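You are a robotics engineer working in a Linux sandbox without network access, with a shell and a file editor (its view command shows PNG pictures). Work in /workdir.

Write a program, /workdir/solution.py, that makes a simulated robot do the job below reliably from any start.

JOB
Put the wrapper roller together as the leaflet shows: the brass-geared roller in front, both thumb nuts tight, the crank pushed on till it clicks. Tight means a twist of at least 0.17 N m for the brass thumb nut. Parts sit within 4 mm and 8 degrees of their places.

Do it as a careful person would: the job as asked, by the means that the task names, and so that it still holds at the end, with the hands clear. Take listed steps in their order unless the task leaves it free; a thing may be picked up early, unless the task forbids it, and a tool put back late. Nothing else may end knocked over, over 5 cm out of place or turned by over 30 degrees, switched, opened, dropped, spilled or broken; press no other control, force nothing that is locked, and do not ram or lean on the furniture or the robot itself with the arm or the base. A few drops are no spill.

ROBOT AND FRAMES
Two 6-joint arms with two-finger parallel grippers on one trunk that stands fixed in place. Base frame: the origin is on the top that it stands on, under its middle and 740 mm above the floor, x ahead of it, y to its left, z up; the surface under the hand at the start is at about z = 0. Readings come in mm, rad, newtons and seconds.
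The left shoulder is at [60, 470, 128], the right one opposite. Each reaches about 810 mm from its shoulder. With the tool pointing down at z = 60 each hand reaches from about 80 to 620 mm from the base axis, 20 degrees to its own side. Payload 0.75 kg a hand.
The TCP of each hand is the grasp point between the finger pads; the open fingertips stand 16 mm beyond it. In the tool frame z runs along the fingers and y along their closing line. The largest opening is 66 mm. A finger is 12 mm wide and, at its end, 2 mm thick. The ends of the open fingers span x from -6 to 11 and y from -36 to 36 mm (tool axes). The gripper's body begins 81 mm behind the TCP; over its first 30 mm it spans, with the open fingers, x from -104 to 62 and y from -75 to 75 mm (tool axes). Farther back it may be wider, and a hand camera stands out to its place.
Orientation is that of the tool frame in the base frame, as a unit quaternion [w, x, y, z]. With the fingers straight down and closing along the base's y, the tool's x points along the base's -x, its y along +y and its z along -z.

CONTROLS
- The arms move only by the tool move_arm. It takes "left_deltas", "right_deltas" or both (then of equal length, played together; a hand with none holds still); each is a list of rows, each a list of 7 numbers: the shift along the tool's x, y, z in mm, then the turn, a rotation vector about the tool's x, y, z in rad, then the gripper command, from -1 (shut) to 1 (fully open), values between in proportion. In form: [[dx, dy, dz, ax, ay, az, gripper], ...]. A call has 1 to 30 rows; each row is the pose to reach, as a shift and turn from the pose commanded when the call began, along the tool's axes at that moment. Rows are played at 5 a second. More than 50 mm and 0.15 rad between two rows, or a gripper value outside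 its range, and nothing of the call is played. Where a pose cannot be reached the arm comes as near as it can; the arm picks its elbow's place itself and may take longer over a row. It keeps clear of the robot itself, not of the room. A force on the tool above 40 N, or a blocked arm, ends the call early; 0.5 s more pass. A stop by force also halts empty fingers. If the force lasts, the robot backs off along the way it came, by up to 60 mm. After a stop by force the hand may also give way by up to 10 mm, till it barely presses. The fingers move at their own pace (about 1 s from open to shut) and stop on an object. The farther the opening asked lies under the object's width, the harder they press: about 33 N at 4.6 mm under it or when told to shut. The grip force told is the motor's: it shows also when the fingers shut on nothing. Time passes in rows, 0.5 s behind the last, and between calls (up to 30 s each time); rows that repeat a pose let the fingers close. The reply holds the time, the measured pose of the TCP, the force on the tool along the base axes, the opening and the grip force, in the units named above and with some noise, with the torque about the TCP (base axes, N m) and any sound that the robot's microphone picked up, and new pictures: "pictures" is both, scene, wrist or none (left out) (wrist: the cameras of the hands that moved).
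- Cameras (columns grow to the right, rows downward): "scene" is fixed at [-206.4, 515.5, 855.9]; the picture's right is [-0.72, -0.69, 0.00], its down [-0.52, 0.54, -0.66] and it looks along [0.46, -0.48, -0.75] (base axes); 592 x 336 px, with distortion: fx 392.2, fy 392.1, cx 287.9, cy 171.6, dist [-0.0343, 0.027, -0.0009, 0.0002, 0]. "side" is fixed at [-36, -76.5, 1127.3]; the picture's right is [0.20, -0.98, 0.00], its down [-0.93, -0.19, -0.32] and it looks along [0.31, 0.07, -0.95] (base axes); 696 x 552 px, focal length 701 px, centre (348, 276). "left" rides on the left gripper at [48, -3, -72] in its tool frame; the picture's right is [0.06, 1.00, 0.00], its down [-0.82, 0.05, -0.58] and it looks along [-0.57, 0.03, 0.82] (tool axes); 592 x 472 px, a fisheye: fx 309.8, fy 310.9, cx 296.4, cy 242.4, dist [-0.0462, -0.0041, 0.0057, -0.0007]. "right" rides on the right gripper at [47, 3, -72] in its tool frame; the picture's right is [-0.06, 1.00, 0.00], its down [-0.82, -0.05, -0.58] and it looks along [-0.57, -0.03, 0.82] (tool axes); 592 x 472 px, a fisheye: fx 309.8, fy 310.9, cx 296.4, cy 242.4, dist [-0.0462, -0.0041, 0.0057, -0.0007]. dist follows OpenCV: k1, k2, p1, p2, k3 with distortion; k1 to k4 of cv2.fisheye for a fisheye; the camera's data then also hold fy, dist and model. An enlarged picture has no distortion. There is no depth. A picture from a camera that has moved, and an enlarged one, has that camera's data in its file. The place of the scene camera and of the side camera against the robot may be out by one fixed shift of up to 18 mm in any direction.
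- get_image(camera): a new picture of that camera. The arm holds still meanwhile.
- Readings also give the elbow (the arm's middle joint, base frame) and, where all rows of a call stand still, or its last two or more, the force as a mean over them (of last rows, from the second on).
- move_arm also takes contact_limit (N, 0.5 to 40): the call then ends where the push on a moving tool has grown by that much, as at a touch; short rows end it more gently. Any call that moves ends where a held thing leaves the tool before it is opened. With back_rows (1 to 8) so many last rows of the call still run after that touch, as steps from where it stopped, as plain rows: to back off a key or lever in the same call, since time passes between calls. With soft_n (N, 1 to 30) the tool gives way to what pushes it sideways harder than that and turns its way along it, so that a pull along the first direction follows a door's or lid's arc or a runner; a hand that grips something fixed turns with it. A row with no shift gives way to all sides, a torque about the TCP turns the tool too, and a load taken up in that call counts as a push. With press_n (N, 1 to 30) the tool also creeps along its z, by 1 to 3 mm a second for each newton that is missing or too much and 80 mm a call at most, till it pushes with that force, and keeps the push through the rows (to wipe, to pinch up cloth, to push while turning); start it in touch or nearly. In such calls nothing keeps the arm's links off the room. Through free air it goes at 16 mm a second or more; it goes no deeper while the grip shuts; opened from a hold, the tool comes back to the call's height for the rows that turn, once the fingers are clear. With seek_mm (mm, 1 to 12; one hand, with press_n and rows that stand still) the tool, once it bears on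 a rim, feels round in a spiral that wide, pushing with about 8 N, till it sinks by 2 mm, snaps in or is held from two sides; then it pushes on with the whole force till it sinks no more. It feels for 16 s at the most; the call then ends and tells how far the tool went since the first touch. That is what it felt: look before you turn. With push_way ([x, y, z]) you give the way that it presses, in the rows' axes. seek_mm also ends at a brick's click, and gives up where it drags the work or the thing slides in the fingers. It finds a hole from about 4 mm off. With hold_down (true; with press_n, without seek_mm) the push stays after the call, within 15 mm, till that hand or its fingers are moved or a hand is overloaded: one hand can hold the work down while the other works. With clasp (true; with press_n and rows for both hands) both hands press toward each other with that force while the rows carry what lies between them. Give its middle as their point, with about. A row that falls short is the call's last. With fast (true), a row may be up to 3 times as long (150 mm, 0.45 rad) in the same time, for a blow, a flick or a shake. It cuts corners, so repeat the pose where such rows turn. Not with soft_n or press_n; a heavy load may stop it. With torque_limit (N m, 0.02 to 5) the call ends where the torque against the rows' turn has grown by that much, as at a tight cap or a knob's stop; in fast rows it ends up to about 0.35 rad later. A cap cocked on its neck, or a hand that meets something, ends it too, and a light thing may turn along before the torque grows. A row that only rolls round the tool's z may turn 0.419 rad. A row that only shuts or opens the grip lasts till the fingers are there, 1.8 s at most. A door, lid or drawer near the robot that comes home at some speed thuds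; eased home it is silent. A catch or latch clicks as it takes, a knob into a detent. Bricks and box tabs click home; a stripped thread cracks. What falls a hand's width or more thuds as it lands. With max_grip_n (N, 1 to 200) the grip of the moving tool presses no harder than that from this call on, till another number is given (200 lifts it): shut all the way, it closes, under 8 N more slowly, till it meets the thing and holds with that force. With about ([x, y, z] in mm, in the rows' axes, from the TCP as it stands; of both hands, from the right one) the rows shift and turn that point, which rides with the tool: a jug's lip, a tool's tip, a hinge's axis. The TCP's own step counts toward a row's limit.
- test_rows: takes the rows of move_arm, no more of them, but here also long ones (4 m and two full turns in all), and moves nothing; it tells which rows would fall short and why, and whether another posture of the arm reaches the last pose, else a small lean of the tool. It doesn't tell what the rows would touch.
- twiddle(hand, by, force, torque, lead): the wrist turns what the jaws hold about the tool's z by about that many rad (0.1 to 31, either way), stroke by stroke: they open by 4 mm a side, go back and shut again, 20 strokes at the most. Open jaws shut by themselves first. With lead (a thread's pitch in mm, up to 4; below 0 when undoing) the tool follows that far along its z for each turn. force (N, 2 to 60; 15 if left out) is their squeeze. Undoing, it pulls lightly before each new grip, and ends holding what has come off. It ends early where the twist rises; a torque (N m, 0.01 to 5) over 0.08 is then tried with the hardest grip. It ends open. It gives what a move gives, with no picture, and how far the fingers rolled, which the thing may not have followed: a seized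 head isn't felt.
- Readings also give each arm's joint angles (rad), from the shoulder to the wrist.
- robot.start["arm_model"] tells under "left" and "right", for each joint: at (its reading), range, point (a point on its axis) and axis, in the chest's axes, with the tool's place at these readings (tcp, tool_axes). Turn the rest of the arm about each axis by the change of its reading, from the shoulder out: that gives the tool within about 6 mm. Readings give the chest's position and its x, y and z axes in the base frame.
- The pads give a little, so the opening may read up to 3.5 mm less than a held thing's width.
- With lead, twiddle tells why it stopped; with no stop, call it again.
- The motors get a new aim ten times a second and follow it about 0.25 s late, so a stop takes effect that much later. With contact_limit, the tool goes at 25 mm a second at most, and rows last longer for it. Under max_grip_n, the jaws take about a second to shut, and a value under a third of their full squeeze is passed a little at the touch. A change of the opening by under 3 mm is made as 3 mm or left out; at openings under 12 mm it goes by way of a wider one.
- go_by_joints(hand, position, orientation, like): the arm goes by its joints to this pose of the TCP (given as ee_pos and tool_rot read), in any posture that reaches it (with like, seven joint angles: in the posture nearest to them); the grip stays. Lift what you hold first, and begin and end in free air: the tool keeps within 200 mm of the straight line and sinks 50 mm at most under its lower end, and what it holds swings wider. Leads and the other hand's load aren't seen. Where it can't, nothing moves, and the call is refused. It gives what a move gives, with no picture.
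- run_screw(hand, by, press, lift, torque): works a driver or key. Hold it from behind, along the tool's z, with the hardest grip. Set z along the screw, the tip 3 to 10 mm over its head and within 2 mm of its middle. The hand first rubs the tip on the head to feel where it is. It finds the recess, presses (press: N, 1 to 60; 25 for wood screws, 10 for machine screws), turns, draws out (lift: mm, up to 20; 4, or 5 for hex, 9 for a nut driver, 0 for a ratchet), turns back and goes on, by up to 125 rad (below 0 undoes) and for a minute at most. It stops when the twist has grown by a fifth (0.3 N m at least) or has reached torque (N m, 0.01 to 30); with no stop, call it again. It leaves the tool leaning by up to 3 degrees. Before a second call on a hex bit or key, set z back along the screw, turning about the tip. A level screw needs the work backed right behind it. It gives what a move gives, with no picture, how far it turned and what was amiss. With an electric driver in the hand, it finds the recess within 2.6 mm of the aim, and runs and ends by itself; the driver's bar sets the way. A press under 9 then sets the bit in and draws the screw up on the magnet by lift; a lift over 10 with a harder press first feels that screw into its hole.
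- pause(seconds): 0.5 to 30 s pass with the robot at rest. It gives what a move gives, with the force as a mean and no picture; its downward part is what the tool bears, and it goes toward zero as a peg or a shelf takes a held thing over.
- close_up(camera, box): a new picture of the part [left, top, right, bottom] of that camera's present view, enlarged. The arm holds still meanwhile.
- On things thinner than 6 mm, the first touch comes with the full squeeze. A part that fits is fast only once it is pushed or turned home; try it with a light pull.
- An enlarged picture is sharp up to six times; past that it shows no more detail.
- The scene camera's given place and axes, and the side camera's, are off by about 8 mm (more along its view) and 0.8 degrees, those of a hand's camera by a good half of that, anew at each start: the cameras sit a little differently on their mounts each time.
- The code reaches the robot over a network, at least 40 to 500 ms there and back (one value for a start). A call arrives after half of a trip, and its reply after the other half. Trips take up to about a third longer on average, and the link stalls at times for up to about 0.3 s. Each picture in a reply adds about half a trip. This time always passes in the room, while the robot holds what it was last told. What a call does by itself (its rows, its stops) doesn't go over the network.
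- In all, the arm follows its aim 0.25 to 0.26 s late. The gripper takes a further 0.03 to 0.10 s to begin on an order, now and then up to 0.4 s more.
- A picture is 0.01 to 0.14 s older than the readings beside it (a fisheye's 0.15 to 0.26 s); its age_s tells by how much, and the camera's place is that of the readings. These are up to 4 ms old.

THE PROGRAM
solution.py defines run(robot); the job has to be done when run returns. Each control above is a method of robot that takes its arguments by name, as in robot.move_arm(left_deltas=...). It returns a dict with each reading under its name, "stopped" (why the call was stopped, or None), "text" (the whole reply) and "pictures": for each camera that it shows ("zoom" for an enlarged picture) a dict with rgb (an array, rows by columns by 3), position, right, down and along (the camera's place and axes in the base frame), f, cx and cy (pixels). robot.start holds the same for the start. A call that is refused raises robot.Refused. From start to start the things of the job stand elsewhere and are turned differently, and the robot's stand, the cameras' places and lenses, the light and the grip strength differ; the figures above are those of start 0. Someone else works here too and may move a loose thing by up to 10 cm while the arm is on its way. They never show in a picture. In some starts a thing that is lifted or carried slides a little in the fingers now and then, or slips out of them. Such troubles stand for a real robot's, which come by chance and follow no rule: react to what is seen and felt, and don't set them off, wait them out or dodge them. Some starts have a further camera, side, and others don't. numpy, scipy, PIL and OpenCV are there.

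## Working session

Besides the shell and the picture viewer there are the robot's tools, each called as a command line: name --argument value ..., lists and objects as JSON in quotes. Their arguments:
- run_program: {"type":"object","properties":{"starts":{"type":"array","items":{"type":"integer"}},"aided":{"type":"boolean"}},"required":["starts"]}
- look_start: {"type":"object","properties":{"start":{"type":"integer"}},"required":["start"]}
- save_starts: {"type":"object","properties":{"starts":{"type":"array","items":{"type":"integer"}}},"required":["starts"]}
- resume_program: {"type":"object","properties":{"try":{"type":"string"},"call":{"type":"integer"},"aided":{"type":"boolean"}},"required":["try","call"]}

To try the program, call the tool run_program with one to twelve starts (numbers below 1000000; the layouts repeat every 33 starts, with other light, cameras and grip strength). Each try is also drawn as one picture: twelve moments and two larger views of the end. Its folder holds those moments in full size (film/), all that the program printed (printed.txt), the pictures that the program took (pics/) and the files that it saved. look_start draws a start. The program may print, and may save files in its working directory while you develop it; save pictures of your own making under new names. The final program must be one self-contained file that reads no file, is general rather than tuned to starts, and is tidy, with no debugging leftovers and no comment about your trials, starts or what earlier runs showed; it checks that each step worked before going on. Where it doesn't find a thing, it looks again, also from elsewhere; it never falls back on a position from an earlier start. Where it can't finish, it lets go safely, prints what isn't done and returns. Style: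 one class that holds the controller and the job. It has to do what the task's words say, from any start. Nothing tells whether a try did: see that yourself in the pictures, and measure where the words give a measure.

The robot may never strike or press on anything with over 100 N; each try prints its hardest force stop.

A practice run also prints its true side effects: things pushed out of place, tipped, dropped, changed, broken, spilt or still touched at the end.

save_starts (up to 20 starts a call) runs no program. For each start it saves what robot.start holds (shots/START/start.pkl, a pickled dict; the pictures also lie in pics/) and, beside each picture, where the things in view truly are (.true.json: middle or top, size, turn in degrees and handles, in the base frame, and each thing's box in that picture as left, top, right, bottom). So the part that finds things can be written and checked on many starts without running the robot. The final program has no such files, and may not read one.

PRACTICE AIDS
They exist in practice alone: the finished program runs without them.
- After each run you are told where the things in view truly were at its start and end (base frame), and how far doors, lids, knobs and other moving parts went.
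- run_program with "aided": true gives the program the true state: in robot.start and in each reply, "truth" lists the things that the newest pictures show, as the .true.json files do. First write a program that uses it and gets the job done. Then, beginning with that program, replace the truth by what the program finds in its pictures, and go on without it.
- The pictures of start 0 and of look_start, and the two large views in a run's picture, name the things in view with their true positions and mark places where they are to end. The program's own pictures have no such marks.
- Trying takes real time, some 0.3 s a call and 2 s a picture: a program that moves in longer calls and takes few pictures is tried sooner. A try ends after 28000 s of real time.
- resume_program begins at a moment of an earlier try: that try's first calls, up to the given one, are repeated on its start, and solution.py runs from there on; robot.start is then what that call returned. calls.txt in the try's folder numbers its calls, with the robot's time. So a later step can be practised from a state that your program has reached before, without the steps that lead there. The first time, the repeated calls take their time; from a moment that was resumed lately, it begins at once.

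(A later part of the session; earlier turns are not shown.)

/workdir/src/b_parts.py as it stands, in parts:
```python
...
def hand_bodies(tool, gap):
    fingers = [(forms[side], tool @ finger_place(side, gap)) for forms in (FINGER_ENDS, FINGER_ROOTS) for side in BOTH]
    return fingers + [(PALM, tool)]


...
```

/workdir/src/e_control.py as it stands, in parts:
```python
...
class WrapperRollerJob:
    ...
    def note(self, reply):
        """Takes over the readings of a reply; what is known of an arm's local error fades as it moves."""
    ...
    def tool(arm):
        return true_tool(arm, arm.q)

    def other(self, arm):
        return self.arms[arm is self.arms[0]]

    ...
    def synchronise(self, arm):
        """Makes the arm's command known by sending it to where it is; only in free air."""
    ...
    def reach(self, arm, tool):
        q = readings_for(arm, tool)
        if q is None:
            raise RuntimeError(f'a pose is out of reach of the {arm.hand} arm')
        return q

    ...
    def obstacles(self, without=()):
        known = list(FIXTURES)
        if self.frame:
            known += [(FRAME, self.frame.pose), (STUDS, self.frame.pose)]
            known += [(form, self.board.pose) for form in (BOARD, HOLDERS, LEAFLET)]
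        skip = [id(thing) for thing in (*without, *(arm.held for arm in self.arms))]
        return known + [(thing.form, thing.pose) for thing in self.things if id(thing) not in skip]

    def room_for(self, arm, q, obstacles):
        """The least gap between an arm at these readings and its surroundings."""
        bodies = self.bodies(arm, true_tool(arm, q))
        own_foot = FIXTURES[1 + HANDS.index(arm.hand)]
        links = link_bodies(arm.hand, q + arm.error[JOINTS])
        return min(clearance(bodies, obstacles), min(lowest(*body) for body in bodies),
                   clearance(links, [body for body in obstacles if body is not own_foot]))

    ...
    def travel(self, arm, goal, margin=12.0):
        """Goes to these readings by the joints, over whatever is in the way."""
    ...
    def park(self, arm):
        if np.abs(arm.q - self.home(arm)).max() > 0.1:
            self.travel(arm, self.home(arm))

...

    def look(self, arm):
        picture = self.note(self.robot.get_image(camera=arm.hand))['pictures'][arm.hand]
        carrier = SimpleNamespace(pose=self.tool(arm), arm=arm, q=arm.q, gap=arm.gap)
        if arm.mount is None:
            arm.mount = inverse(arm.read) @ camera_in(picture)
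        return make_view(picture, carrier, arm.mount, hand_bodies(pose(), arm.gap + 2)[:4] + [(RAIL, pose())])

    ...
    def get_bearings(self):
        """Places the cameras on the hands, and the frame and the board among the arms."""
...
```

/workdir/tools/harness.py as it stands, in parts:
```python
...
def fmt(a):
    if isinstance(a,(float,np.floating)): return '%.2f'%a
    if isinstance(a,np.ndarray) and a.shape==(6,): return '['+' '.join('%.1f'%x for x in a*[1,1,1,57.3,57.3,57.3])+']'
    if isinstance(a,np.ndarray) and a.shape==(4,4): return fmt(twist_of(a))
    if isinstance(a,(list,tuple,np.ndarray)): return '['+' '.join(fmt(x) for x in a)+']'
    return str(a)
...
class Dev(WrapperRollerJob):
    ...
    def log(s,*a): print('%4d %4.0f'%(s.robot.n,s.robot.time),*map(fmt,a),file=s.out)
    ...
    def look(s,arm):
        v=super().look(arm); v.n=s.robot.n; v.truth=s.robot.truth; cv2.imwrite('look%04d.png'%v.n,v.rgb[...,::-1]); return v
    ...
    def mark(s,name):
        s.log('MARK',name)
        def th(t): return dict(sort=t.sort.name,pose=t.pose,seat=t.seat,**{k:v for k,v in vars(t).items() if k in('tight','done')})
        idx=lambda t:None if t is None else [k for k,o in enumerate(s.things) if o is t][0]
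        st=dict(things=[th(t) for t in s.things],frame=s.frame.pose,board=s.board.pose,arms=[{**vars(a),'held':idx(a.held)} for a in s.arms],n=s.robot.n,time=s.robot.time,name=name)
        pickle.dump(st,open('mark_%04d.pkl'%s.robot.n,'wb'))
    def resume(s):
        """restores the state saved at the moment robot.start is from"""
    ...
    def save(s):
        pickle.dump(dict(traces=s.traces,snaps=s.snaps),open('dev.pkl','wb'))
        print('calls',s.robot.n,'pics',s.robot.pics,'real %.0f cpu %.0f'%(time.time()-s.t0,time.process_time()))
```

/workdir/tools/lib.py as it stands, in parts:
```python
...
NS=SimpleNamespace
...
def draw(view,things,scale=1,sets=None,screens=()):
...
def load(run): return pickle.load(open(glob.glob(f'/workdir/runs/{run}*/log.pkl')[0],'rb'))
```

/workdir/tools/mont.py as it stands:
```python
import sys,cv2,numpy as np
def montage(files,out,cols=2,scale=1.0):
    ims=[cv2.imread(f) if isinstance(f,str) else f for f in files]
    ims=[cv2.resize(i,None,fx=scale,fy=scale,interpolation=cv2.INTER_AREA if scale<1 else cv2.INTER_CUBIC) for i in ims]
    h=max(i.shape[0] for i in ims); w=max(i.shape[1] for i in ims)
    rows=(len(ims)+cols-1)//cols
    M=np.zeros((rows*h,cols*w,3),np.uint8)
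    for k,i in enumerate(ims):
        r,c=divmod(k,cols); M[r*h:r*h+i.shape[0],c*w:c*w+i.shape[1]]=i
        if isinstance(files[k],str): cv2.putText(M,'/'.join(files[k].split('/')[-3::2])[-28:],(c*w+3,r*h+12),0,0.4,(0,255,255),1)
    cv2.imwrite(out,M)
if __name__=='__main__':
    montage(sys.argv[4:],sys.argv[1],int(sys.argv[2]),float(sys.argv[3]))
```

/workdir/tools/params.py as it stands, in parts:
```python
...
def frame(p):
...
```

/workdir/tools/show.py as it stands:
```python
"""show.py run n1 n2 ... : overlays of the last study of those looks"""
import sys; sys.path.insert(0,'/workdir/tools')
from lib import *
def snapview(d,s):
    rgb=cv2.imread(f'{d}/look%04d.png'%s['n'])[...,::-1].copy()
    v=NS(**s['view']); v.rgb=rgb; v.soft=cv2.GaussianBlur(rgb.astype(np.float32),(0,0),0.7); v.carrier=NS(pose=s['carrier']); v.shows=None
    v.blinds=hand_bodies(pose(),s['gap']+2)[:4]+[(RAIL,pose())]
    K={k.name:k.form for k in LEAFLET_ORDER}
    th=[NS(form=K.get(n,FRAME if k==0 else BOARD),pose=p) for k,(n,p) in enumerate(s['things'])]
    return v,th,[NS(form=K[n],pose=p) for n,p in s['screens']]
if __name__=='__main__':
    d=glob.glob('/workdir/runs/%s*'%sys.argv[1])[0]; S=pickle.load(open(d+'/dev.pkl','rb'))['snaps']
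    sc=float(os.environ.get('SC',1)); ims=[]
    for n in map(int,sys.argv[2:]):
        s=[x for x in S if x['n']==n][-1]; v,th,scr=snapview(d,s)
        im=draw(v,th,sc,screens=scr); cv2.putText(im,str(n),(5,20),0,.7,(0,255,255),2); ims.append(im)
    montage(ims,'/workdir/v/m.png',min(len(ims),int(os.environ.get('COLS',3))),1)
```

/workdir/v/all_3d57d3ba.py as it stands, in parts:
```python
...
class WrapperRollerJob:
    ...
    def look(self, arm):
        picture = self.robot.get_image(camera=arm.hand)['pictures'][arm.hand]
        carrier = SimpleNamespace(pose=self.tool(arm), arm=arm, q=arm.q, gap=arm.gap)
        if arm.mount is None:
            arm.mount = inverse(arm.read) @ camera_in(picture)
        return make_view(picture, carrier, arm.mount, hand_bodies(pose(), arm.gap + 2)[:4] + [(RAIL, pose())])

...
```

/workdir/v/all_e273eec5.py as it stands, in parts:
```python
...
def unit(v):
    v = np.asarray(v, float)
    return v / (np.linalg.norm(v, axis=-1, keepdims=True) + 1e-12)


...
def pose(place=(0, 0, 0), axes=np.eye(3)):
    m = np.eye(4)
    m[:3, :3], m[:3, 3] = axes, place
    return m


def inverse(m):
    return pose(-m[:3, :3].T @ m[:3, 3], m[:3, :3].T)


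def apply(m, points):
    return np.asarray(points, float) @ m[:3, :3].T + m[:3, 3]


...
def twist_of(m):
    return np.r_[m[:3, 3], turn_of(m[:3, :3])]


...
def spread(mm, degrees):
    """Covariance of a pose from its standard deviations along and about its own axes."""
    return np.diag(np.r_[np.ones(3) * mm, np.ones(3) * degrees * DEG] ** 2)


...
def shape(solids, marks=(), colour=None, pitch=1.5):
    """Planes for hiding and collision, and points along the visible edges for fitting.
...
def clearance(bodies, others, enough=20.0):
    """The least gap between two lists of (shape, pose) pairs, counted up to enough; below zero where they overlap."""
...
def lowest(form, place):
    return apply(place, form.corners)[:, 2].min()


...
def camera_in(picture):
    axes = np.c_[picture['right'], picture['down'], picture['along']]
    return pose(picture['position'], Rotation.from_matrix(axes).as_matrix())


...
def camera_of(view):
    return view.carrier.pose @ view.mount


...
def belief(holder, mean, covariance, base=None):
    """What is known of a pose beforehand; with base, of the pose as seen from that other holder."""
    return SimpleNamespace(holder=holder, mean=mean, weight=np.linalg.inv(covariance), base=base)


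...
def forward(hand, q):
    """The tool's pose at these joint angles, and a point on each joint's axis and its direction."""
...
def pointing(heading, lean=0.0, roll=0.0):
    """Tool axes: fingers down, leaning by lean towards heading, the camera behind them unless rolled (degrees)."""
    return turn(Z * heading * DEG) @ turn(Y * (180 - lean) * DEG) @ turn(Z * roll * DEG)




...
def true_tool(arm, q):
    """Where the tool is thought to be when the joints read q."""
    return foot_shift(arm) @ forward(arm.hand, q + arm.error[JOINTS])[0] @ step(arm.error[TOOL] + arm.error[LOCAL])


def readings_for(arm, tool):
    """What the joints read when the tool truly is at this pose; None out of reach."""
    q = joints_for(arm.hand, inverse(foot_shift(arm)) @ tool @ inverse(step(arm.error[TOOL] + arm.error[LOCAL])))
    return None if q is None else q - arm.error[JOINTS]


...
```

```bash
cd /workdir; python3 - <<'EOF'
import sys,json; sys.path.insert(0,'/workdir/tools')
from lib import *
d=pickle.load(open(f'shots/0/start.pkl','rb')); print([list(d['pictures']['left'][k]) for k in ('position','right','down','along')])
# camera pose vs joints in the survey of run 012
for run in ('012_start0','012_start5'):
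  V=pickle.load(open(f'runs/{run}/views.pkl','rb')); F=sorted(glob.glob(f'runs/{run}/pics/*_*t.json'))[2:]
  for v,f in zip(V,F):
    c=json.load(open(f)); c=c.get('camera',c); 
    print(f[-14:],np.round(twist_of(inverse(forward(v['hand'],v['q'])[0])@camera_in(c))*[1,1,1,1e3,1e3,1e3],1))
EOF
```

```text
[[np.float64(329.7), np.float64(287.2), np.float64(322.3)], [np.float64(-0.0555), np.float64(0.9983), np.float64(0.0125)], [np.float64(0.8262), np.float64(0.039), np.float64(0.562)], [np.float64(0.5606), np.float64(0.0415), np.float64(-0.8271)]]
/006_left.json [  47.4   -1.7  -71.9 -490.9 -461.7 1460. ]
/008_left.json [  48.3   -1.6  -71.8 -491.7 -460.7 1460. ]
/011_left.json [  47.1   -2.1  -72.1 -491.3 -462.6 1460.7]
/013_left.json [  48.2   -2.1  -70.8 -490.9 -461.8 1460.7]
/015_left.json [  47.1   -1.8  -71.6 -489.5 -460.6 1461.5]
094_right.json [  46.8    3.5  -71.1 -470.9 -499.9 1574.2]
096_right.json [  47.2    2.9  -71.2 -467.2 -499.9 1575.5]
099_right.json [  47.6    3.3  -70.9 -470.8 -496.7 1576.3]
101_right.json [  48.     3.2  -70.1 -473.3 -501.4 1572.7]
103_right.json [  47.4    3.4  -71.1 -470.2 -499.5 1576.4]
/006_left.json [  47.2   -2.1  -71.6 -491.4 -462.2 1457.7]
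/008_left.json [  47.4   -2.1  -71.7 -489.3 -460.8 1459.3]
/011_left.json [  46.9   -2.6  -71.9 -489.8 -463.8 1456.8]
/013_left.json [  47.5   -2.2  -71.1 -488.7 -462.3 1461.2]
/015_left.json [  47.1   -2.3  -71.8 -490.  -461.8 1458.5]
096_right.json [  46.7    3.1  -71.  -469.3 -498.5 1575. ]
098_right.json [  47.3    3.4  -71.3 -468.2 -498.4 1574.3]
101_right.json [  47.4    3.3  -71.4 -470.6 -498.2 1573.4]
103_right.json [  47.5    2.9  -71.1 -470.5 -497.6 1572.4]
105_right.json [  47.5    3.1  -71.  -468.5 -496.9 1574.6]
```

```bash
cd /workdir; sed -i "s/self.note(self.robot.get_image(camera=arm.hand))\['pictures'\]/self.robot.get_image(camera=arm.hand)['pictures']/" src/e_control.py
```

```text
(no output)
```

run_program --starts '[5]' --aided true

```text
start 5: the program ran to its end; ended at 101 s after 62 calls; force stops 0; side effects: roll frame is still touched; roll pan is still touched; picture: runs/018_start5/film.png
truly, at the start (base frame, mm): steel flour pan middle [274.0, 270.0, 18.0], turned -166.0 degrees; white wiper bar middle [515.0, -290.0, 23.0], turned -90.0 degrees; drive roller middle [490.0, 281.0, 25.0], turned 0.0 degrees; blue bearing block middle [280.0, 145.0, 23.0], turned 0.0 degrees; white wiper bar middle [470.0, -290.0, 23.0], turned -90.0 degrees; idler roller middle [420.0, 292.0, 25.0], turned 0.0 degrees; blue bearing block middle [225.0, 52.0, 19.0], turned 55.0 degrees; yellow hopper middle [204.0, -325.0, 26.0], turned -55.0 degrees; grey gear guard middle [375.0, -195.0, 58.0], turned -90.0 degrees; brass thumb nut middle [294.0, -44.0, 17.0], turned 3.0 degrees; brass thumb nut middle [275.0, -155.0, 17.0], turned -90.0 degrees; crank middle [400.0, -317.0, 19.0], turned 0.0 degrees; red roller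 frame middle [415.0, 14.0, 77.0], turned -90.0 degrees; green drying board middle [385.0, 0.0, 11.0], turned -90.0 degrees; wrapper roller leaflet middle [637.0, 0.0, 133.0], turned -90.0 degrees
truly, at the end (base frame, mm): steel flour pan middle [414.0, -2.0, 36.0], turned 90.0 degrees; white wiper bar middle [515.0, -290.0, 23.0], turned -90.0 degrees; drive roller middle [490.0, 280.0, 25.0], turned 0.0 degrees; blue bearing block middle [280.0, 145.0, 23.0], turned 0.0 degrees; white wiper bar middle [470.0, -290.0, 23.0], turned -90.0 degrees; idler roller middle [420.0, 291.0, 25.0], turned 0.0 degrees; blue bearing block middle [225.0, 52.0, 19.0], turned 55.0 degrees; yellow hopper middle [204.0, -325.0, 26.0], turned -55.0 degrees; grey gear guard middle [375.0, -195.0, 58.0], turned -90.0 degrees; brass thumb nut middle [294.0, -44.0, 17.0], turned 3.0 degrees; brass thumb nut middle [275.0, -155.0, 17.0], turned -90.0 degrees; crank middle [400.0, -318.0, 19.0], turned 0.0 degrees; green drying board middle [385.0, 0.0, 11.0], turned -90.0 degrees; red roller frame middle [415.0, 14.0, 77.0], turned -90.0 degrees; wrapper roller leaflet middle [637.0, 0.0, 133.0], turned -90.0 degrees; delivery label middle [295.0, -650.0, 75.0], turned -90.0 degrees
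calls 62 pics 16 real 120 cpu 16
```

```bash
cd /workdir; grep -v "candidate\|frame " runs/018*/log.txt | cut -c1-150
```

```text
  23   32 mount left [-3.0 -4.9 -3.2 0.2 -0.2 -0.5] [0.96 0.91 0.96 0.78 0.96 0.92 0.95 0.92 0.54 0.44]
  25   33 mount right [1.7 1.0 10.0 -0.1 0.1 0.1] [0.92 0.95 0.95 0.97 0.93 0.96 0.93 0.94 0.54 0.59]
  25   33   study l d [-0.9 6.2 -4.7 2.5 -0.2 0.3] f:0.95/149 b:0.69/157
  25   33   study r d [4.9 -1.2 -5.6 -2.7 -1.0 -0.1] f:0.96/151 b:0.67/146
  25   33   study l d [-2.6 5.9 -1.9 0.5 -0.1 0.2] f:0.85/86 b:0.68/177
  25   33   study r d [-2.4 -3.3 -2.5 -0.8 -0.6 -0.8] f:0.91/54 b:0.70/165
  25   33   study l d [-8.2 -6.9 -5.3 -0.9 -0.1 -0.1] f:0.90/56 b:0.46/139
  25   33   study r d [-6.0 8.0 -3.2 0.0 0.2 -0.4] f:0.86/39 b:0.91/136
  25   33   study l d [0.5 4.0 -10.8 -0.1 0.0 -0.0] f:0.93/106 b:0.49/118
  25   33   study r d [-1.6 -4.6 -7.0 0.0 0.3 0.0] f:0.95/108 b:0.59/139
  25   33   study l d [0.5 -0.2 0.1 -0.1 0.0 0.0] f:0.94/148 b:0.69/157
  25   33   study r d [-0.1 -0.2 0.3 0.1 0.2 -0.1] f:0.40/153 b:0.57/145
  25   33   study l d [-1.1 -0.2 0.1 0.0 -0.0 -0.0] f:0.86/86 b:0.67/181
  25   33   study r d [0.6 -0.5 -0.3 -0.3 -0.1 0.0] f:0.91/54 b:0.70/165
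  25   33   study l d [-0.5 -0.2 0.1 0.0 0.1 0.1] f:0.92/57 b:0.47/138
  25   33   study r d [-0.3 1.3 0.2 0.0 0.0 -0.1] f:0.86/39 b:0.94/137
  25   33   study l d [-0.5 0.3 -0.5 -0.0 0.0 -0.0] f:0.93/107 b:0.55/118
  25   33   study r d [-0.5 -0.6 0.2 -0.0 -0.0 -0.0] f:0.95/108 b:0.64/139
  25   33 MARK bearings
  25   33 PLAN pan left 2.31 open 26 to [408.8 5.7 18.0 0.0 0.0 -0.4] 0 16
  29   54   study l d [-1.8 -4.5 -2.5 -1.0 0.7 1.2] f:0.65/46 b:0.91/53
  29   54   study l d [-2.0 -3.5 -3.0 -0.9 0.8 1.3] f:0.69/45 b:0.93/52 pan:0.89/136
  29   54   seen [-1.0 0.9 2.5 1.5 0.1 1.2]
  31   58   at grasp [-0.3 0.0 -3.8 0.1 0.3 -0.4]
  32   59   shut [1.5 -0.0 -3.4 -0.3 0.2 -0.1] 2.50
  34   60   study l d [0.5 -0.4 0.6 -0.3 0.1 0.3] f:0.65/43 b:0.81/23 pan:0.95/133
  34   60   hold [-0.4 0.5 2.2 0.3 1.1 -0.9] 2.10
  34   60 MARK held pan
  38   77   study l d [1.0 2.9 -0.6 0.6 2.0 0.3] f:0.83/69 b:0.93/58 pan:0.98/137
  38   77   hold [-1.6 -0.8 0.5 0.4 -0.5 1.2] 2.10
  41   81   align 7.94 1.11
  42   81   study l d [0.1 -0.2 0.2 0.1 0.1 -0.1] f:0.08/65 b:0.93/58 pan:0.97/137
  42   81   hold [-1.9 0.6 -0.5 0.0 0.8 0.9] 2.10
  46   87   align 2.68 0.69
  47   88     step 88.88 [0.02 -0.42 -0.16] [9.80 -13.80 1.40]
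  48   89     step 77.77 [0.18 0.06 -1.19] [5.90 -9.30 0.60]
  49   90     step 66.66 [0.41 0.39 -3.58] [2.20 -3.90 1.00]
  50   91     step 55.55 [-0.03 0.62 1.45] [1.20 -1.60 1.00]
  51   92     step 44.44 [-0.34 0.26 0.78] [1.10 -2.50 1.80]
  52   93     step 33.33 [-1.05 -0.53 1.67] [0.60 -0.80 2.00]
  53   94     step 22.22 [-0.61 -0.14 1.82] [0.30 -0.30 1.70]
  54   94     step 11.11 [-1.00 -0.13 2.30] [0.90 -0.40 1.80]
  55   95     step -0.00 [-0.33 -0.02 1.54] [0.30 0.80 2.40]
  56   95   study l d [-0.5 0.6 -1.2 0.4 0.7 -0.1] f:0.95/93 b:0.96/97 pan:0.97/139
  56   95   hold [1.5 -0.8 -0.4 -0.7 -0.7 -1.0] 2.10
  57   97   align 3.48 0.87
  58   97   study l d [-0.0 -0.2 -0.0 0.1 0.1 -0.0] f:0.95/89 b:0.95/95 pan:0.97/139
  58   97   hold [0.0 -0.0 -0.0 -0.0 -0.0 -0.0] 2.10
  59   98   align 1.21 0.66
  60   99     step 8.66 [0.53 0.07 1.08] [1.80 -0.60 5.50]
  61  100     step 4.33 [0.77 -0.27 4.14] [0.20 -2.00 6.90]
  62  101     step 0.00 [0.95 -0.47 8.17] [1.10 -1.70 13.10]
  62  101   short 8.17
  62  101 Traceback (most recent call last):
  File "solution.py", line 11, in run
    while sum(t.sort is sort and t.seat is not None for t in j.things)<len(sort.seats): j.mount(sort)
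                                                                                        ~~~~~~~^^^^^^
  File "/workdir/v/all_94f778f3.py", line 1449, in mount
    self.deliver(plan.arm, plan.leave)
    ~~~~~~~~~~~~^^^^^^^^^^^^^^^^^^^^^^
  File "/workdir/v/all_94f778f3.py", line 1432, in deliver
    raise RuntimeError(f'the {arm.held.sort.name} did not go in')
RuntimeError: the pan did not go in
```

```bash
cd /workdir; python3 tools/show.py 018 29 34 38 42 56 58
```

```text
(no output)
```

View /workdir/v/m.png

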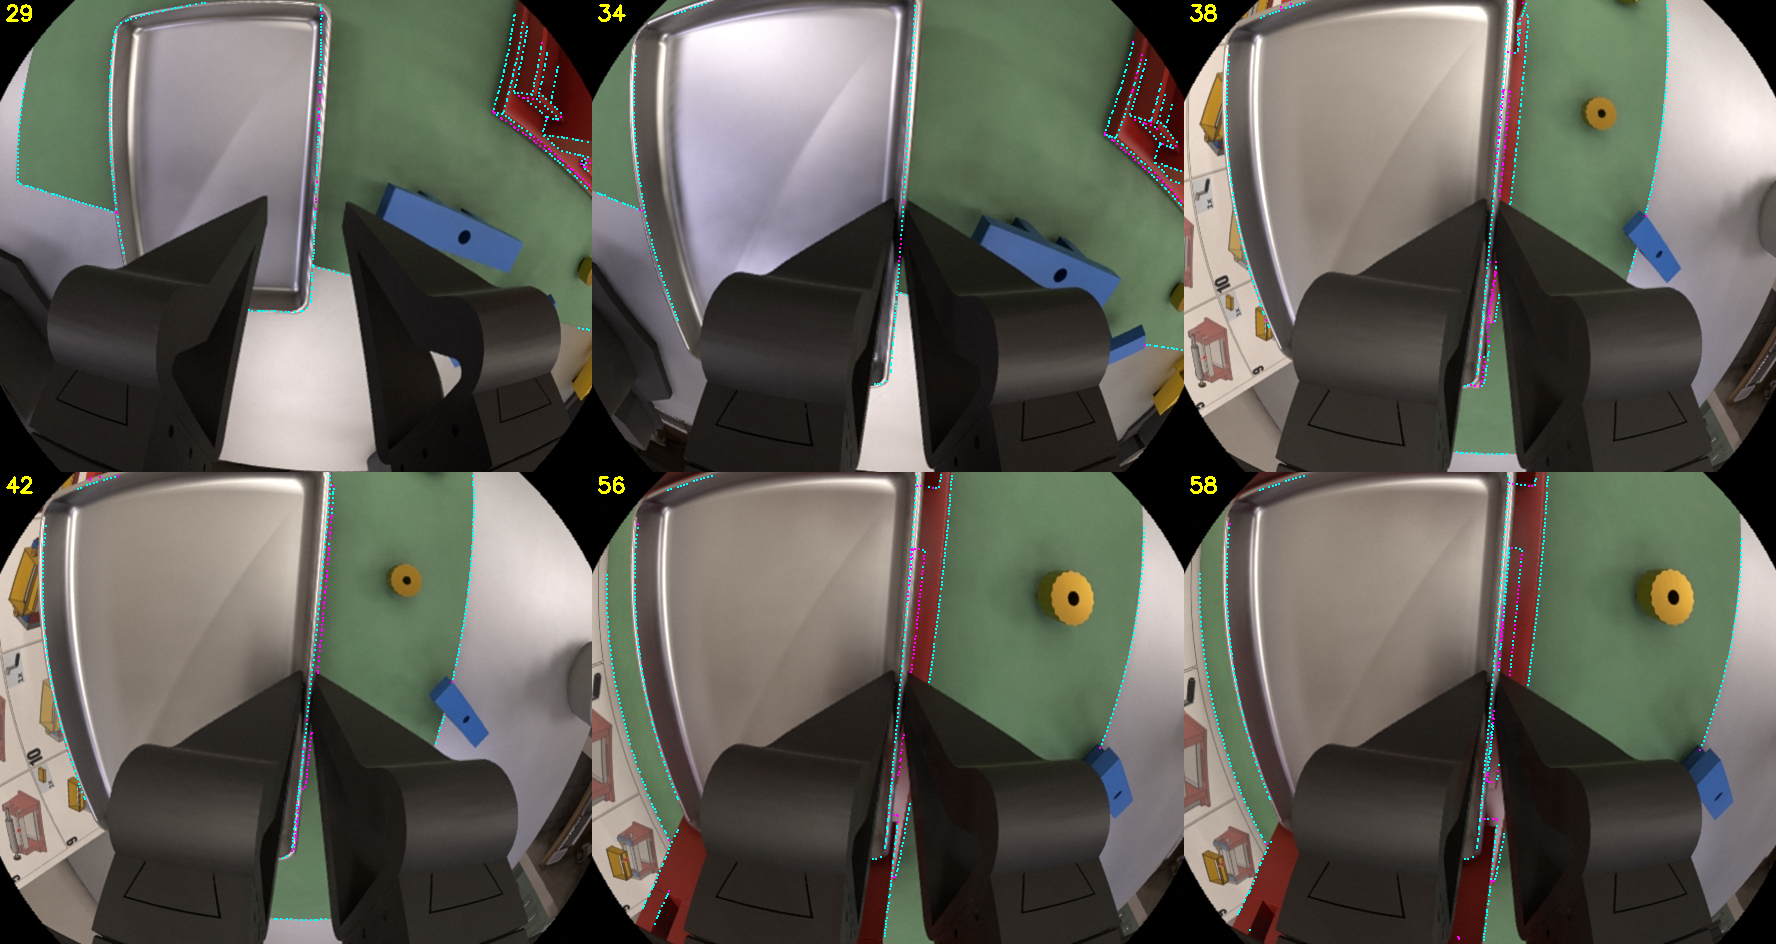

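View /workdir/runs/018_start5/film.png

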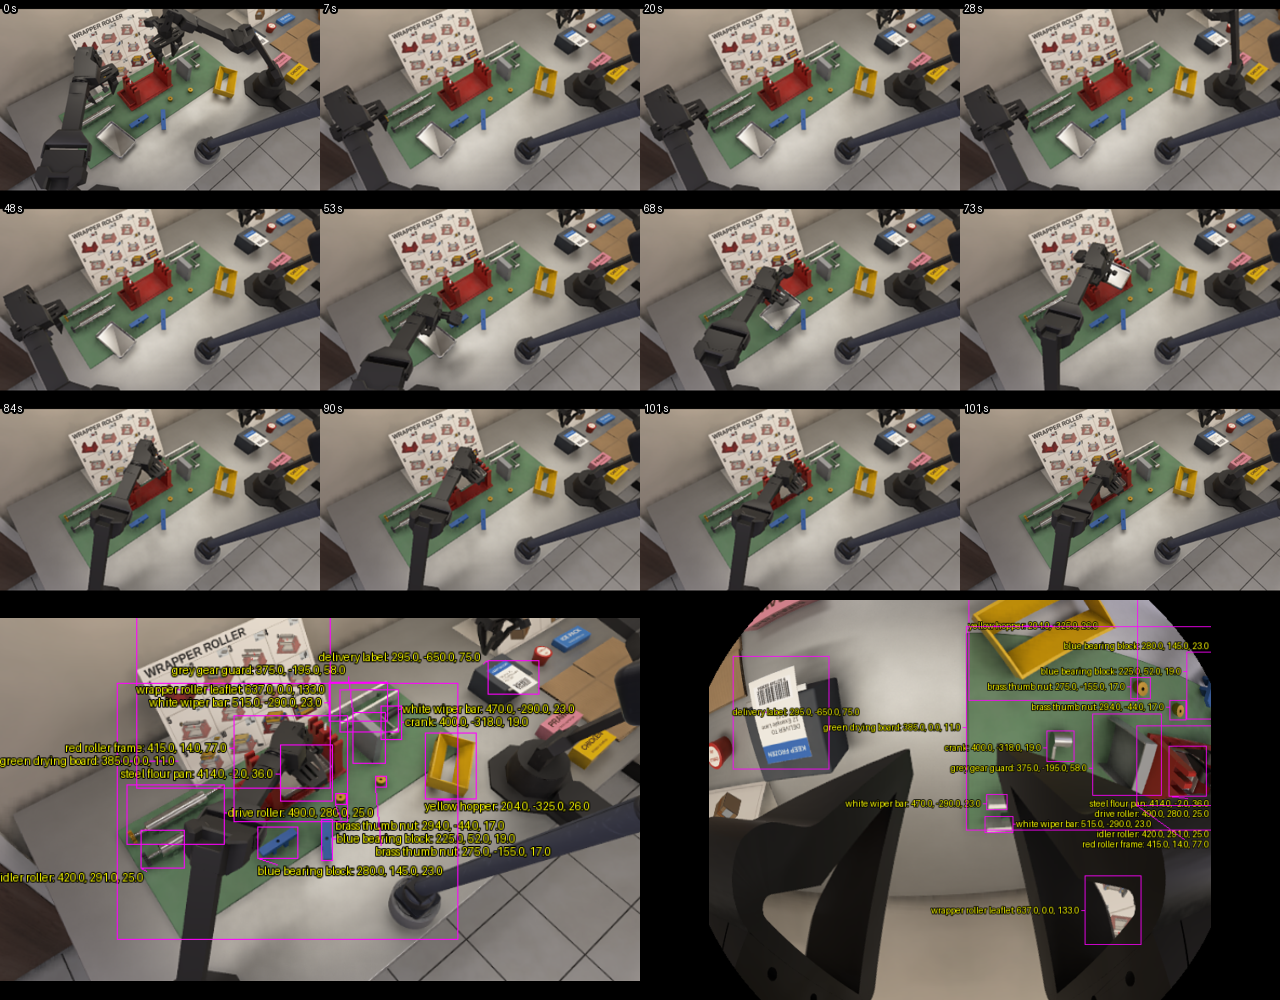

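```bash
cd /workdir; cat > /tmp/t4.py <<'EOF'
import sys; sys.path.insert(0,'/workdir/tools')
from lib import *
D=pickle.load(open('runs/018_start5/dev.pkl','rb')); s=D['snaps'][-1]; tr=D['traces'][-1]
F=s['things'][0][1]; T=s['carrier']@inverse(forward('left',s['q'])[0])@forward('left',tr['q'])[0]
T=inverse(F)@T; print(T)
for k,sol in enumerate(PALM.solids): print(k,clearance([(shape([sol]),T)],[(FRAME,pose()),(STUDS,pose())]))
for b in hand_bodies(T,2)[:4]: print(clearance([b],[(FRAME,pose())]))
print(apply(inverse(T),[(-52,78.1,121),(-42.7,78.1,121),(-21,78.1,121),(-52,102,121),(-52,-78.1,121),(-21,-78.1,121),(-52,-102,121),(0,90,146),(0,-90,146)]))
EOF
python3 /tmp/t4.py; ls runs/018_start5/film; ls runs/0*/pics | grep -c zoom
```

```text
[[  0.    -1.     0.   -48.76]
 [ -0.99  -0.    -0.17   2.22]
 [  0.17  -0.    -0.99  52.15]
 [  0.     0.     0.     1.  ]]
0 20.0
1 20.0
2 20.0
3 15.274694736909737
4 20.0
12.569313605763394
12.569313605763387
20.0
20.0
[[ -63.08    2.95  -80.76]
 [ -63.07   -6.35  -80.73]
 [ -63.05  -28.05  -80.67]
 [ -86.63    2.92  -84.82]
 [  90.85    3.18  -54.21]
 [  90.88  -27.82  -54.12]
 [ 114.4     3.21  -50.14]
 [ -70.51  -49.13 -107.27]
 [ 106.87  -48.87  -76.67]]
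00_0s.png
01_7s.png
02_20s.png
03_28s.png
04_48s.png
05_53s.png
06_68s.png
07_73s.png
08_84s.png
09_90s.png
10_101s.png
11_101s.png
152
```

```bash
cd /workdir; python3 - <<'EOF'
import sys; sys.path.insert(0,'/workdir/tools')
from lib import *
a=cv2.imread('runs/018_start5/film/11_101s.png'); print(a.shape)
h,w=a.shape[:2]; s=w/592
ims=[cv2.resize(a[int(60*s):int(200*s),int(190*s):int(360*s)],None,fx=4/s,fy=4/s,interpolation=cv2.INTER_CUBIC)]
b=cv2.imread(sorted(glob.glob('runs/018_start5/look*.png'))[0]); ims.append(cv2.resize(b[150:420,130:380],None,fx=2.4,fy=2.4,interpolation=cv2.INTER_CUBIC))
montage(ims,'v/m.png',2,1)
EOF
ls runs/*/pics/*zoom*.png | head -80 | tr '\n' ' '; ls v | tr '\n' ' '
```

```text
(400, 640, 3)
runs/005_start0/pics/002_zoom.png runs/005_start0/pics/003_zoom.png runs/005_start0/pics/004_zoom.png runs/005_start0/pics/005_zoom.png runs/005_start0/pics/006_zoom.png runs/005_start0/pics/007_zoom.png runs/005_start0/pics/008_zoom.png runs/006_start1/pics/007_zoom.png runs/006_start1/pics/013_zoom.png runs/006_start1/pics/018_zoom.png runs/006_start1/pics/024_zoom.png runs/006_start1/pics/030_zoom.png runs/006_start1/pics/036_zoom.png runs/006_start1/pics/042_zoom.png runs/006_start1/pics/050_zoom.png runs/006_start1/pics/056_zoom.png runs/006_start1/pics/061_zoom.png runs/006_start1/pics/067_zoom.png runs/006_start1/pics/073_zoom.png runs/006_start1/pics/079_zoom.png runs/007_start1/pics/007_zoom.png runs/007_start1/pics/013_zoom.png runs/007_start1/pics/019_zoom.png runs/007_start1/pics/025_zoom.png runs/007_start1/pics/031_zoom.png runs/007_start1/pics/037_zoom.png runs/007_start1/pics/043_zoom.png runs/007_start1/pics/050_zoom.png runs/007_start1/pics/056_zoom.png runs/007_start1/pics/062_zoom.png runs/007_start1/pics/068_zoom.png runs/007_start1/pics/074_zoom.png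 runs/008_start23/pics/004_zoom.png runs/008_start23/pics/005_zoom.png runs/008_start23/pics/008_zoom.png runs/008_start23/pics/010_zoom.png runs/008_start23/pics/013_zoom.png runs/008_start23/pics/014_zoom.png runs/008_start23/pics/018_zoom.png runs/008_start23/pics/019_zoom.png runs/008_start23/pics/027_zoom.png runs/008_start23/pics/033_zoom.png runs/008_start23/pics/039_zoom.png runs/008_start23/pics/045_zoom.png runs/008_start23/pics/051_zoom.png runs/008_start23/pics/057_zoom.png runs/008_start23/pics/062_zoom.png runs/008_start23/pics/068_zoom.png runs/008_start23/pics/074_zoom.png runs/008_start23/pics/078_zoom.png runs/008_start23/pics/079_zoom.png runs/008_start23/pics/080_zoom.png runs/009_start10/pics/006_zoom.png runs/009_start10/pics/009_zoom.png runs/009_start10/pics/013_zoom.png runs/009_start10/pics/016_zoom.png runs/009_start10/pics/075_zoom.png runs/009_start10/pics/079_zoom.png runs/009_start10/pics/082_zoom.png runs/009_start10/pics/086_zoom.png runs/009_start2/pics/006_zoom.png runs/009_start2/pics/009_zoom.png runs/009_start2/pics/013_zoom.png runs/009_start2/pics/016_zoom.png runs/009_start2/pics/074_zoom.png runs/009_start2/pics/078_zoom.png runs/009_start2/pics/081_zoom.png runs/009_start2/pics/085_zoom.png runs/009_start4/pics/006_zoom.png runs/009_start4/pics/009_zoom.png runs/009_start4/pics/013_zoom.png runs/009_start4/pics/016_zoom.png runs/009_start4/pics/074_zoom.png runs/009_start4/pics/077_zoom.png runs/009_start4/pics/081_zoom.png runs/009_start4/pics/084_zoom.png a.png all_12091650.py all_243b2aca.py all_3d57d3ba.py all_77dcf9be.py all_94f778f3.py all_c8775ccf.py all_dba008f7.py all_e273eec5.py b.png c.png m.png 
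```

View /workdir/v/m.png

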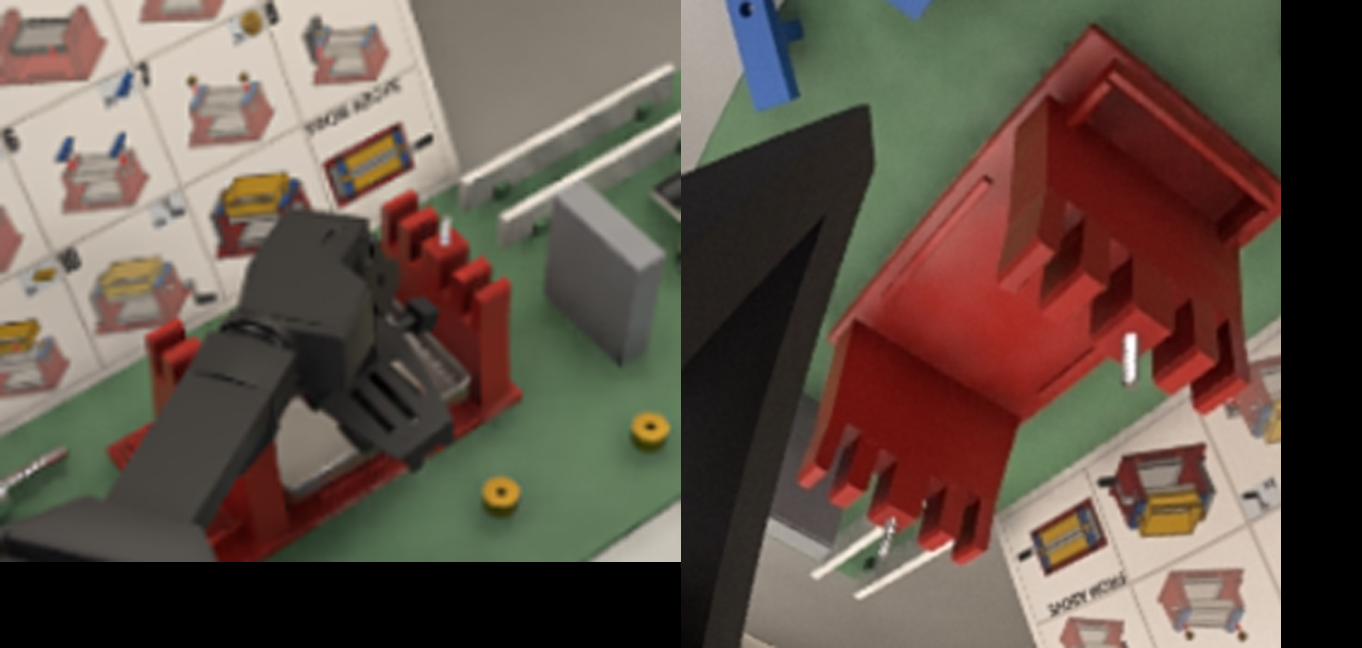

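```bash
cd /workdir; sed -n 24,27p runs/018_start5/calls.txt; cp solution.py /tmp/main_dev.py; cat > solution.py <<'EOF'
import sys; sys.path.insert(0,'/workdir/tools')
from harness import *
def run(robot):
    j=Dev(robot)
    try:
        j.resume(); L,R=j.arms; ims=[]
        j.travel(R,j.reach(R,pose((300,-110,250),pointing(90,55))))
        for roll in (0,90):
            j.travel(L,j.reach(L,pose((300,90,180),pointing(0,0,roll))))
            v=j.look(R); T=j.tool(L)
            ims.append(draw(v,[NS(form=f,pose=p) for f,p in hand_bodies(T,L.gap)],2))
            pickle.dump((v.rgb,camera_of(v),{k:getattr(v,k) for k in('f','fy','cx','cy','dist','model')},T,L.gap),open('side%d.pkl'%roll,'wb'))
        montage(ims,'/workdir/v/m.png',2,.8)
    except Exception: j.log(traceback.format_exc()[-900:])
    finally: j.save()
EOF
```

```text
24 33.3 s move_arm
25 33.4 s get_image
26 47.9 s move_arm
27 52.9 s move_arm
```

resume_program --try "018_start5" --call 25 --aided true

```text
start 5: the program ran to its end; ended at 44 s after 5 calls; force stops 0; side effects: none; picture: runs/019_start5/film.png
truly, at the start (base frame, mm): steel flour pan middle [274.0, 270.0, 18.0], turned -166.0 degrees; white wiper bar middle [515.0, -290.0, 23.0], turned -90.0 degrees; drive roller middle [490.0, 281.0, 25.0], turned 0.0 degrees; blue bearing block middle [280.0, 145.0, 23.0], turned 0.0 degrees; white wiper bar middle [470.0, -290.0, 23.0], turned -90.0 degrees; idler roller middle [420.0, 292.0, 25.0], turned 0.0 degrees; blue bearing block middle [225.0, 52.0, 19.0], turned 55.0 degrees; yellow hopper middle [204.0, -325.0, 26.0], turned -55.0 degrees; grey gear guard middle [375.0, -195.0, 58.0], turned -90.0 degrees; brass thumb nut middle [294.0,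 -44.0, 17.0], turned 3.0 degrees; brass thumb nut middle [275.0, -155.0, 17.0], turned -90.0 degrees; crank middle [400.0, -317.0, 19.0], turned 0.0 degrees; red roller frame middle [415.0, 14.0, 77.0], turned -90.0 degrees; green drying board middle [385.0, 0.0, 11.0], turned -90.0 degrees; wrapper roller leaflet middle [637.0, 0.0, 133.0], turned -90.0 degrees
truly, at the end (base frame, mm): steel flour pan middle [274.0, 270.0, 18.0], turned -166.0 degrees; white wiper bar middle [515.0, -290.0, 23.0], turned -90.0 degrees; drive roller middle [490.0, 281.0, 25.0], turned 0.0 degrees; blue bearing block middle [280.0, 145.0, 23.0], turned 0.0 degrees; white wiper bar middle [470.0, -290.0, 23.0], turned -90.0 degrees; idler roller middle [420.0, 292.0, 25.0], turned 0.0 degrees; blue bearing block middle [225.0, 52.0, 19.0], turned 55.0 degrees; yellow hopper middle [204.0, -325.0, 26.0], turned -55.0 degrees; grey gear guard middle [375.0, -195.0, 58.0], turned -90.0 degrees; brass thumb nut middle [294.0, -44.0, 17.0], turned 3.0 degrees; brass thumb nut middle [275.0, -155.0, 17.0], turned -90.0 degrees; crank middle [400.0, -317.0, 19.0], turned 0.0 degrees; red roller frame middle [415.0, 14.0, 77.0], turned -90.0 degrees; green drying board middle [385.0, 0.0, 11.0], turned -90.0 degrees; wrapper roller leaflet middle [637.0, 0.0, 133.0], turned -90.0 degrees
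calls 30 pics 2 real 8 cpu 1
```

```bash
cd /workdir; cat runs/019*/log.txt
```

```text
  25   33 resumed /workdir/runs/018_start5/mark_0025.pkl bearings
```

View /workdir/v/m.png

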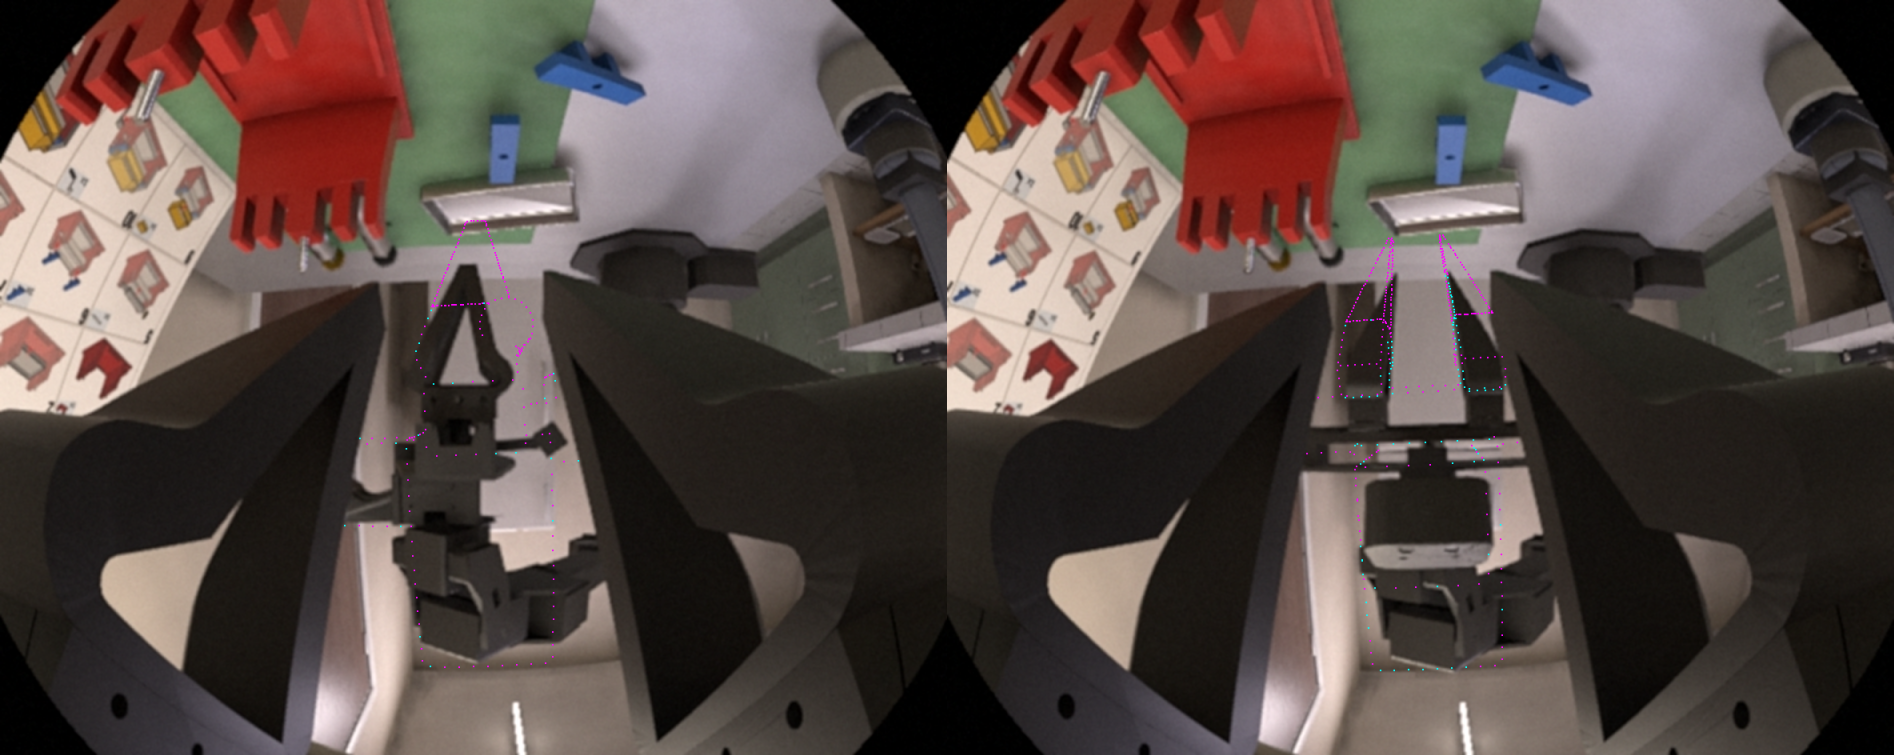

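```bash
cd /workdir; cat > /tmp/t5.py <<'EOF'
import sys; sys.path.insert(0,'/workdir/tools')
from lib import *
from harness import fmt
st=pickle.load(open('runs/018_start5/mark_0025.pkl','rb')); ims=[]
for roll in (0,90):
    rgb,cam,k,T,gap=pickle.load(open('runs/019_start5/side%d.pkl'%roll,'rb'))
    c=NS(pose=cam); v=NS(rgb=rgb,soft=cv2.GaussianBlur(rgb.astype(np.float32),(0,0),0.7),carrier=c,mount=pose(),blinds=[],shows=None,**k)
    fr=NS(form=FRAME,pose=st['frame']); bo=NS(form=BOARD,pose=st['board'])
    fit([v],[fr,bo],[belief(c,cam,spread(10,4))],(40,25,12,5,3)); print(fmt(inverse(cam)@c.pose),fr.support)
    ims.append(draw(v,[fr]+[NS(form=f,pose=p) for f,p in hand_bodies(T,gap)],2))
montage(ims,'/workdir/v/m.png',2,.8)
for a in st['arms']: print(a['error'][:6]*57.3,fmt(a['error'][6:12]),fmt(a['error'][12:18]),np.sqrt(np.diag(a['doubt']))[:6]*57.3)
EOF
python3 /tmp/t5.py; cat runs/019*/calls.txt | tail -6
```

```text
[0.9 -5.3 -5.7 3.7 0.1 -2.2] 0.9162442007986438
[1.0 -5.1 -5.9 3.8 0.1 -2.3] 0.9209665787422051
[-0.86 -1.15  0.57  3.57  2.41 -0.58] [4.0 2.6 -3.7 -0.4 -1.8 0.0] [-0.0 -4.7 -1.6 0.9 -0.1 0.6] [0.83 0.24 0.39 0.23 0.52 0.57]
[ 3.21  0.11 -2.39  5.71  4.18 -1.68] [0.6 1.4 -1.0 2.8 -1.3 -0.0] [0.0 4.7 -8.3 0.5 0.3 -4.8] [0.74 0.23 0.39 0.25 0.54 0.57]
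25 33.4 s get_image
26 36.7 s move_arm
27 39.7 s move_arm
28 39.8 s get_image
29 43.5 s move_arm
30 43.6 s get_image
```

```bash
cd /workdir; python3 - <<'EOF'
s=open('src/e_control.py').read()
s=s.replace("""        picture = self.robot.get_image(""","""        self.note(self.robot.pause(seconds=0.5))
        picture = self.robot.get_image(""")
s=s.replace("    def look(self, arm):\n","    def look(self, arm):\n        \"\"\"A picture from a hand, taken once the arm has come to rest.\"\"\"\n")
open('src/e_control.py','w').write(s)
EOF
cat > solution.py <<'EOF'
import sys; sys.path.insert(0,'/workdir/tools')
from harness import *
def run(robot):
    j=Dev(robot); data=[]
    try:
        for arm in j.arms: j.synchronise(arm)
        for arm in j.arms: j.park(arm)
        j.get_bearings(); j.mark('bearings')
        rng=np.random.default_rng(0)
        for arm in j.arms:
            j.park(j.other(arm)); side=-SIGN[arm.hand]; k=0
            while k<18:
                axes=pointing(side*rng.uniform(-100,10),rng.uniform(-10,90),rng.uniform(-170,170))
                eye=apply(j.frame.pose,(0,0,80))-rng.uniform(200,300)*axes@unit((-0.36+rng.uniform(-.2,.2),rng.uniform(-.15,.15),0.93))
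                q=readings_for(arm,pose(eye-axes@(48,0,-72),axes))
                if q is None or j.room_for(arm,q,j.obstacles())<19.9 or lowest(PALM,true_tool(arm,q))<70: continue
                try: j.travel(arm,q,19)
                except RuntimeError as e: j.log(e); continue
                k+=1; v=j.look(arm); c=v.carrier; P=c.pose
                fit([v],[j.frame,j.board],[belief(c,P,spread(8,3))],(40,25,12,5,3),j.things)
                j.log(arm.hand,arm.q.round(2).tolist(),inverse(P)@c.pose,j.frame.support,j.frame.count)
                data.append(dict(hand=arm.hand,q=c.q,T=c.pose,cov=c.covariance,support=j.frame.support,ways=arm.ways,cmd=arm.command))
        L,R=j.arms; ims=[]; j.park(R)
        j.travel(L,j.reach(L,pose((300,130,180),pointing(0))))
        j.travel(R,j.reach(R,pose((330,-130,250),pointing(90,45))))
        v=j.look(R)
        pickle.dump((v.rgb,camera_of(v),{k:getattr(v,k) for k in('f','fy','cx','cy','dist','model')},j.tool(L),L.gap),open('side0.pkl','wb'))
    except Exception: j.log(traceback.format_exc()[-900:])
    finally: j.save(); pickle.dump(data,open('cal.pkl','wb'))
EOF
```

```text
(no output)
```

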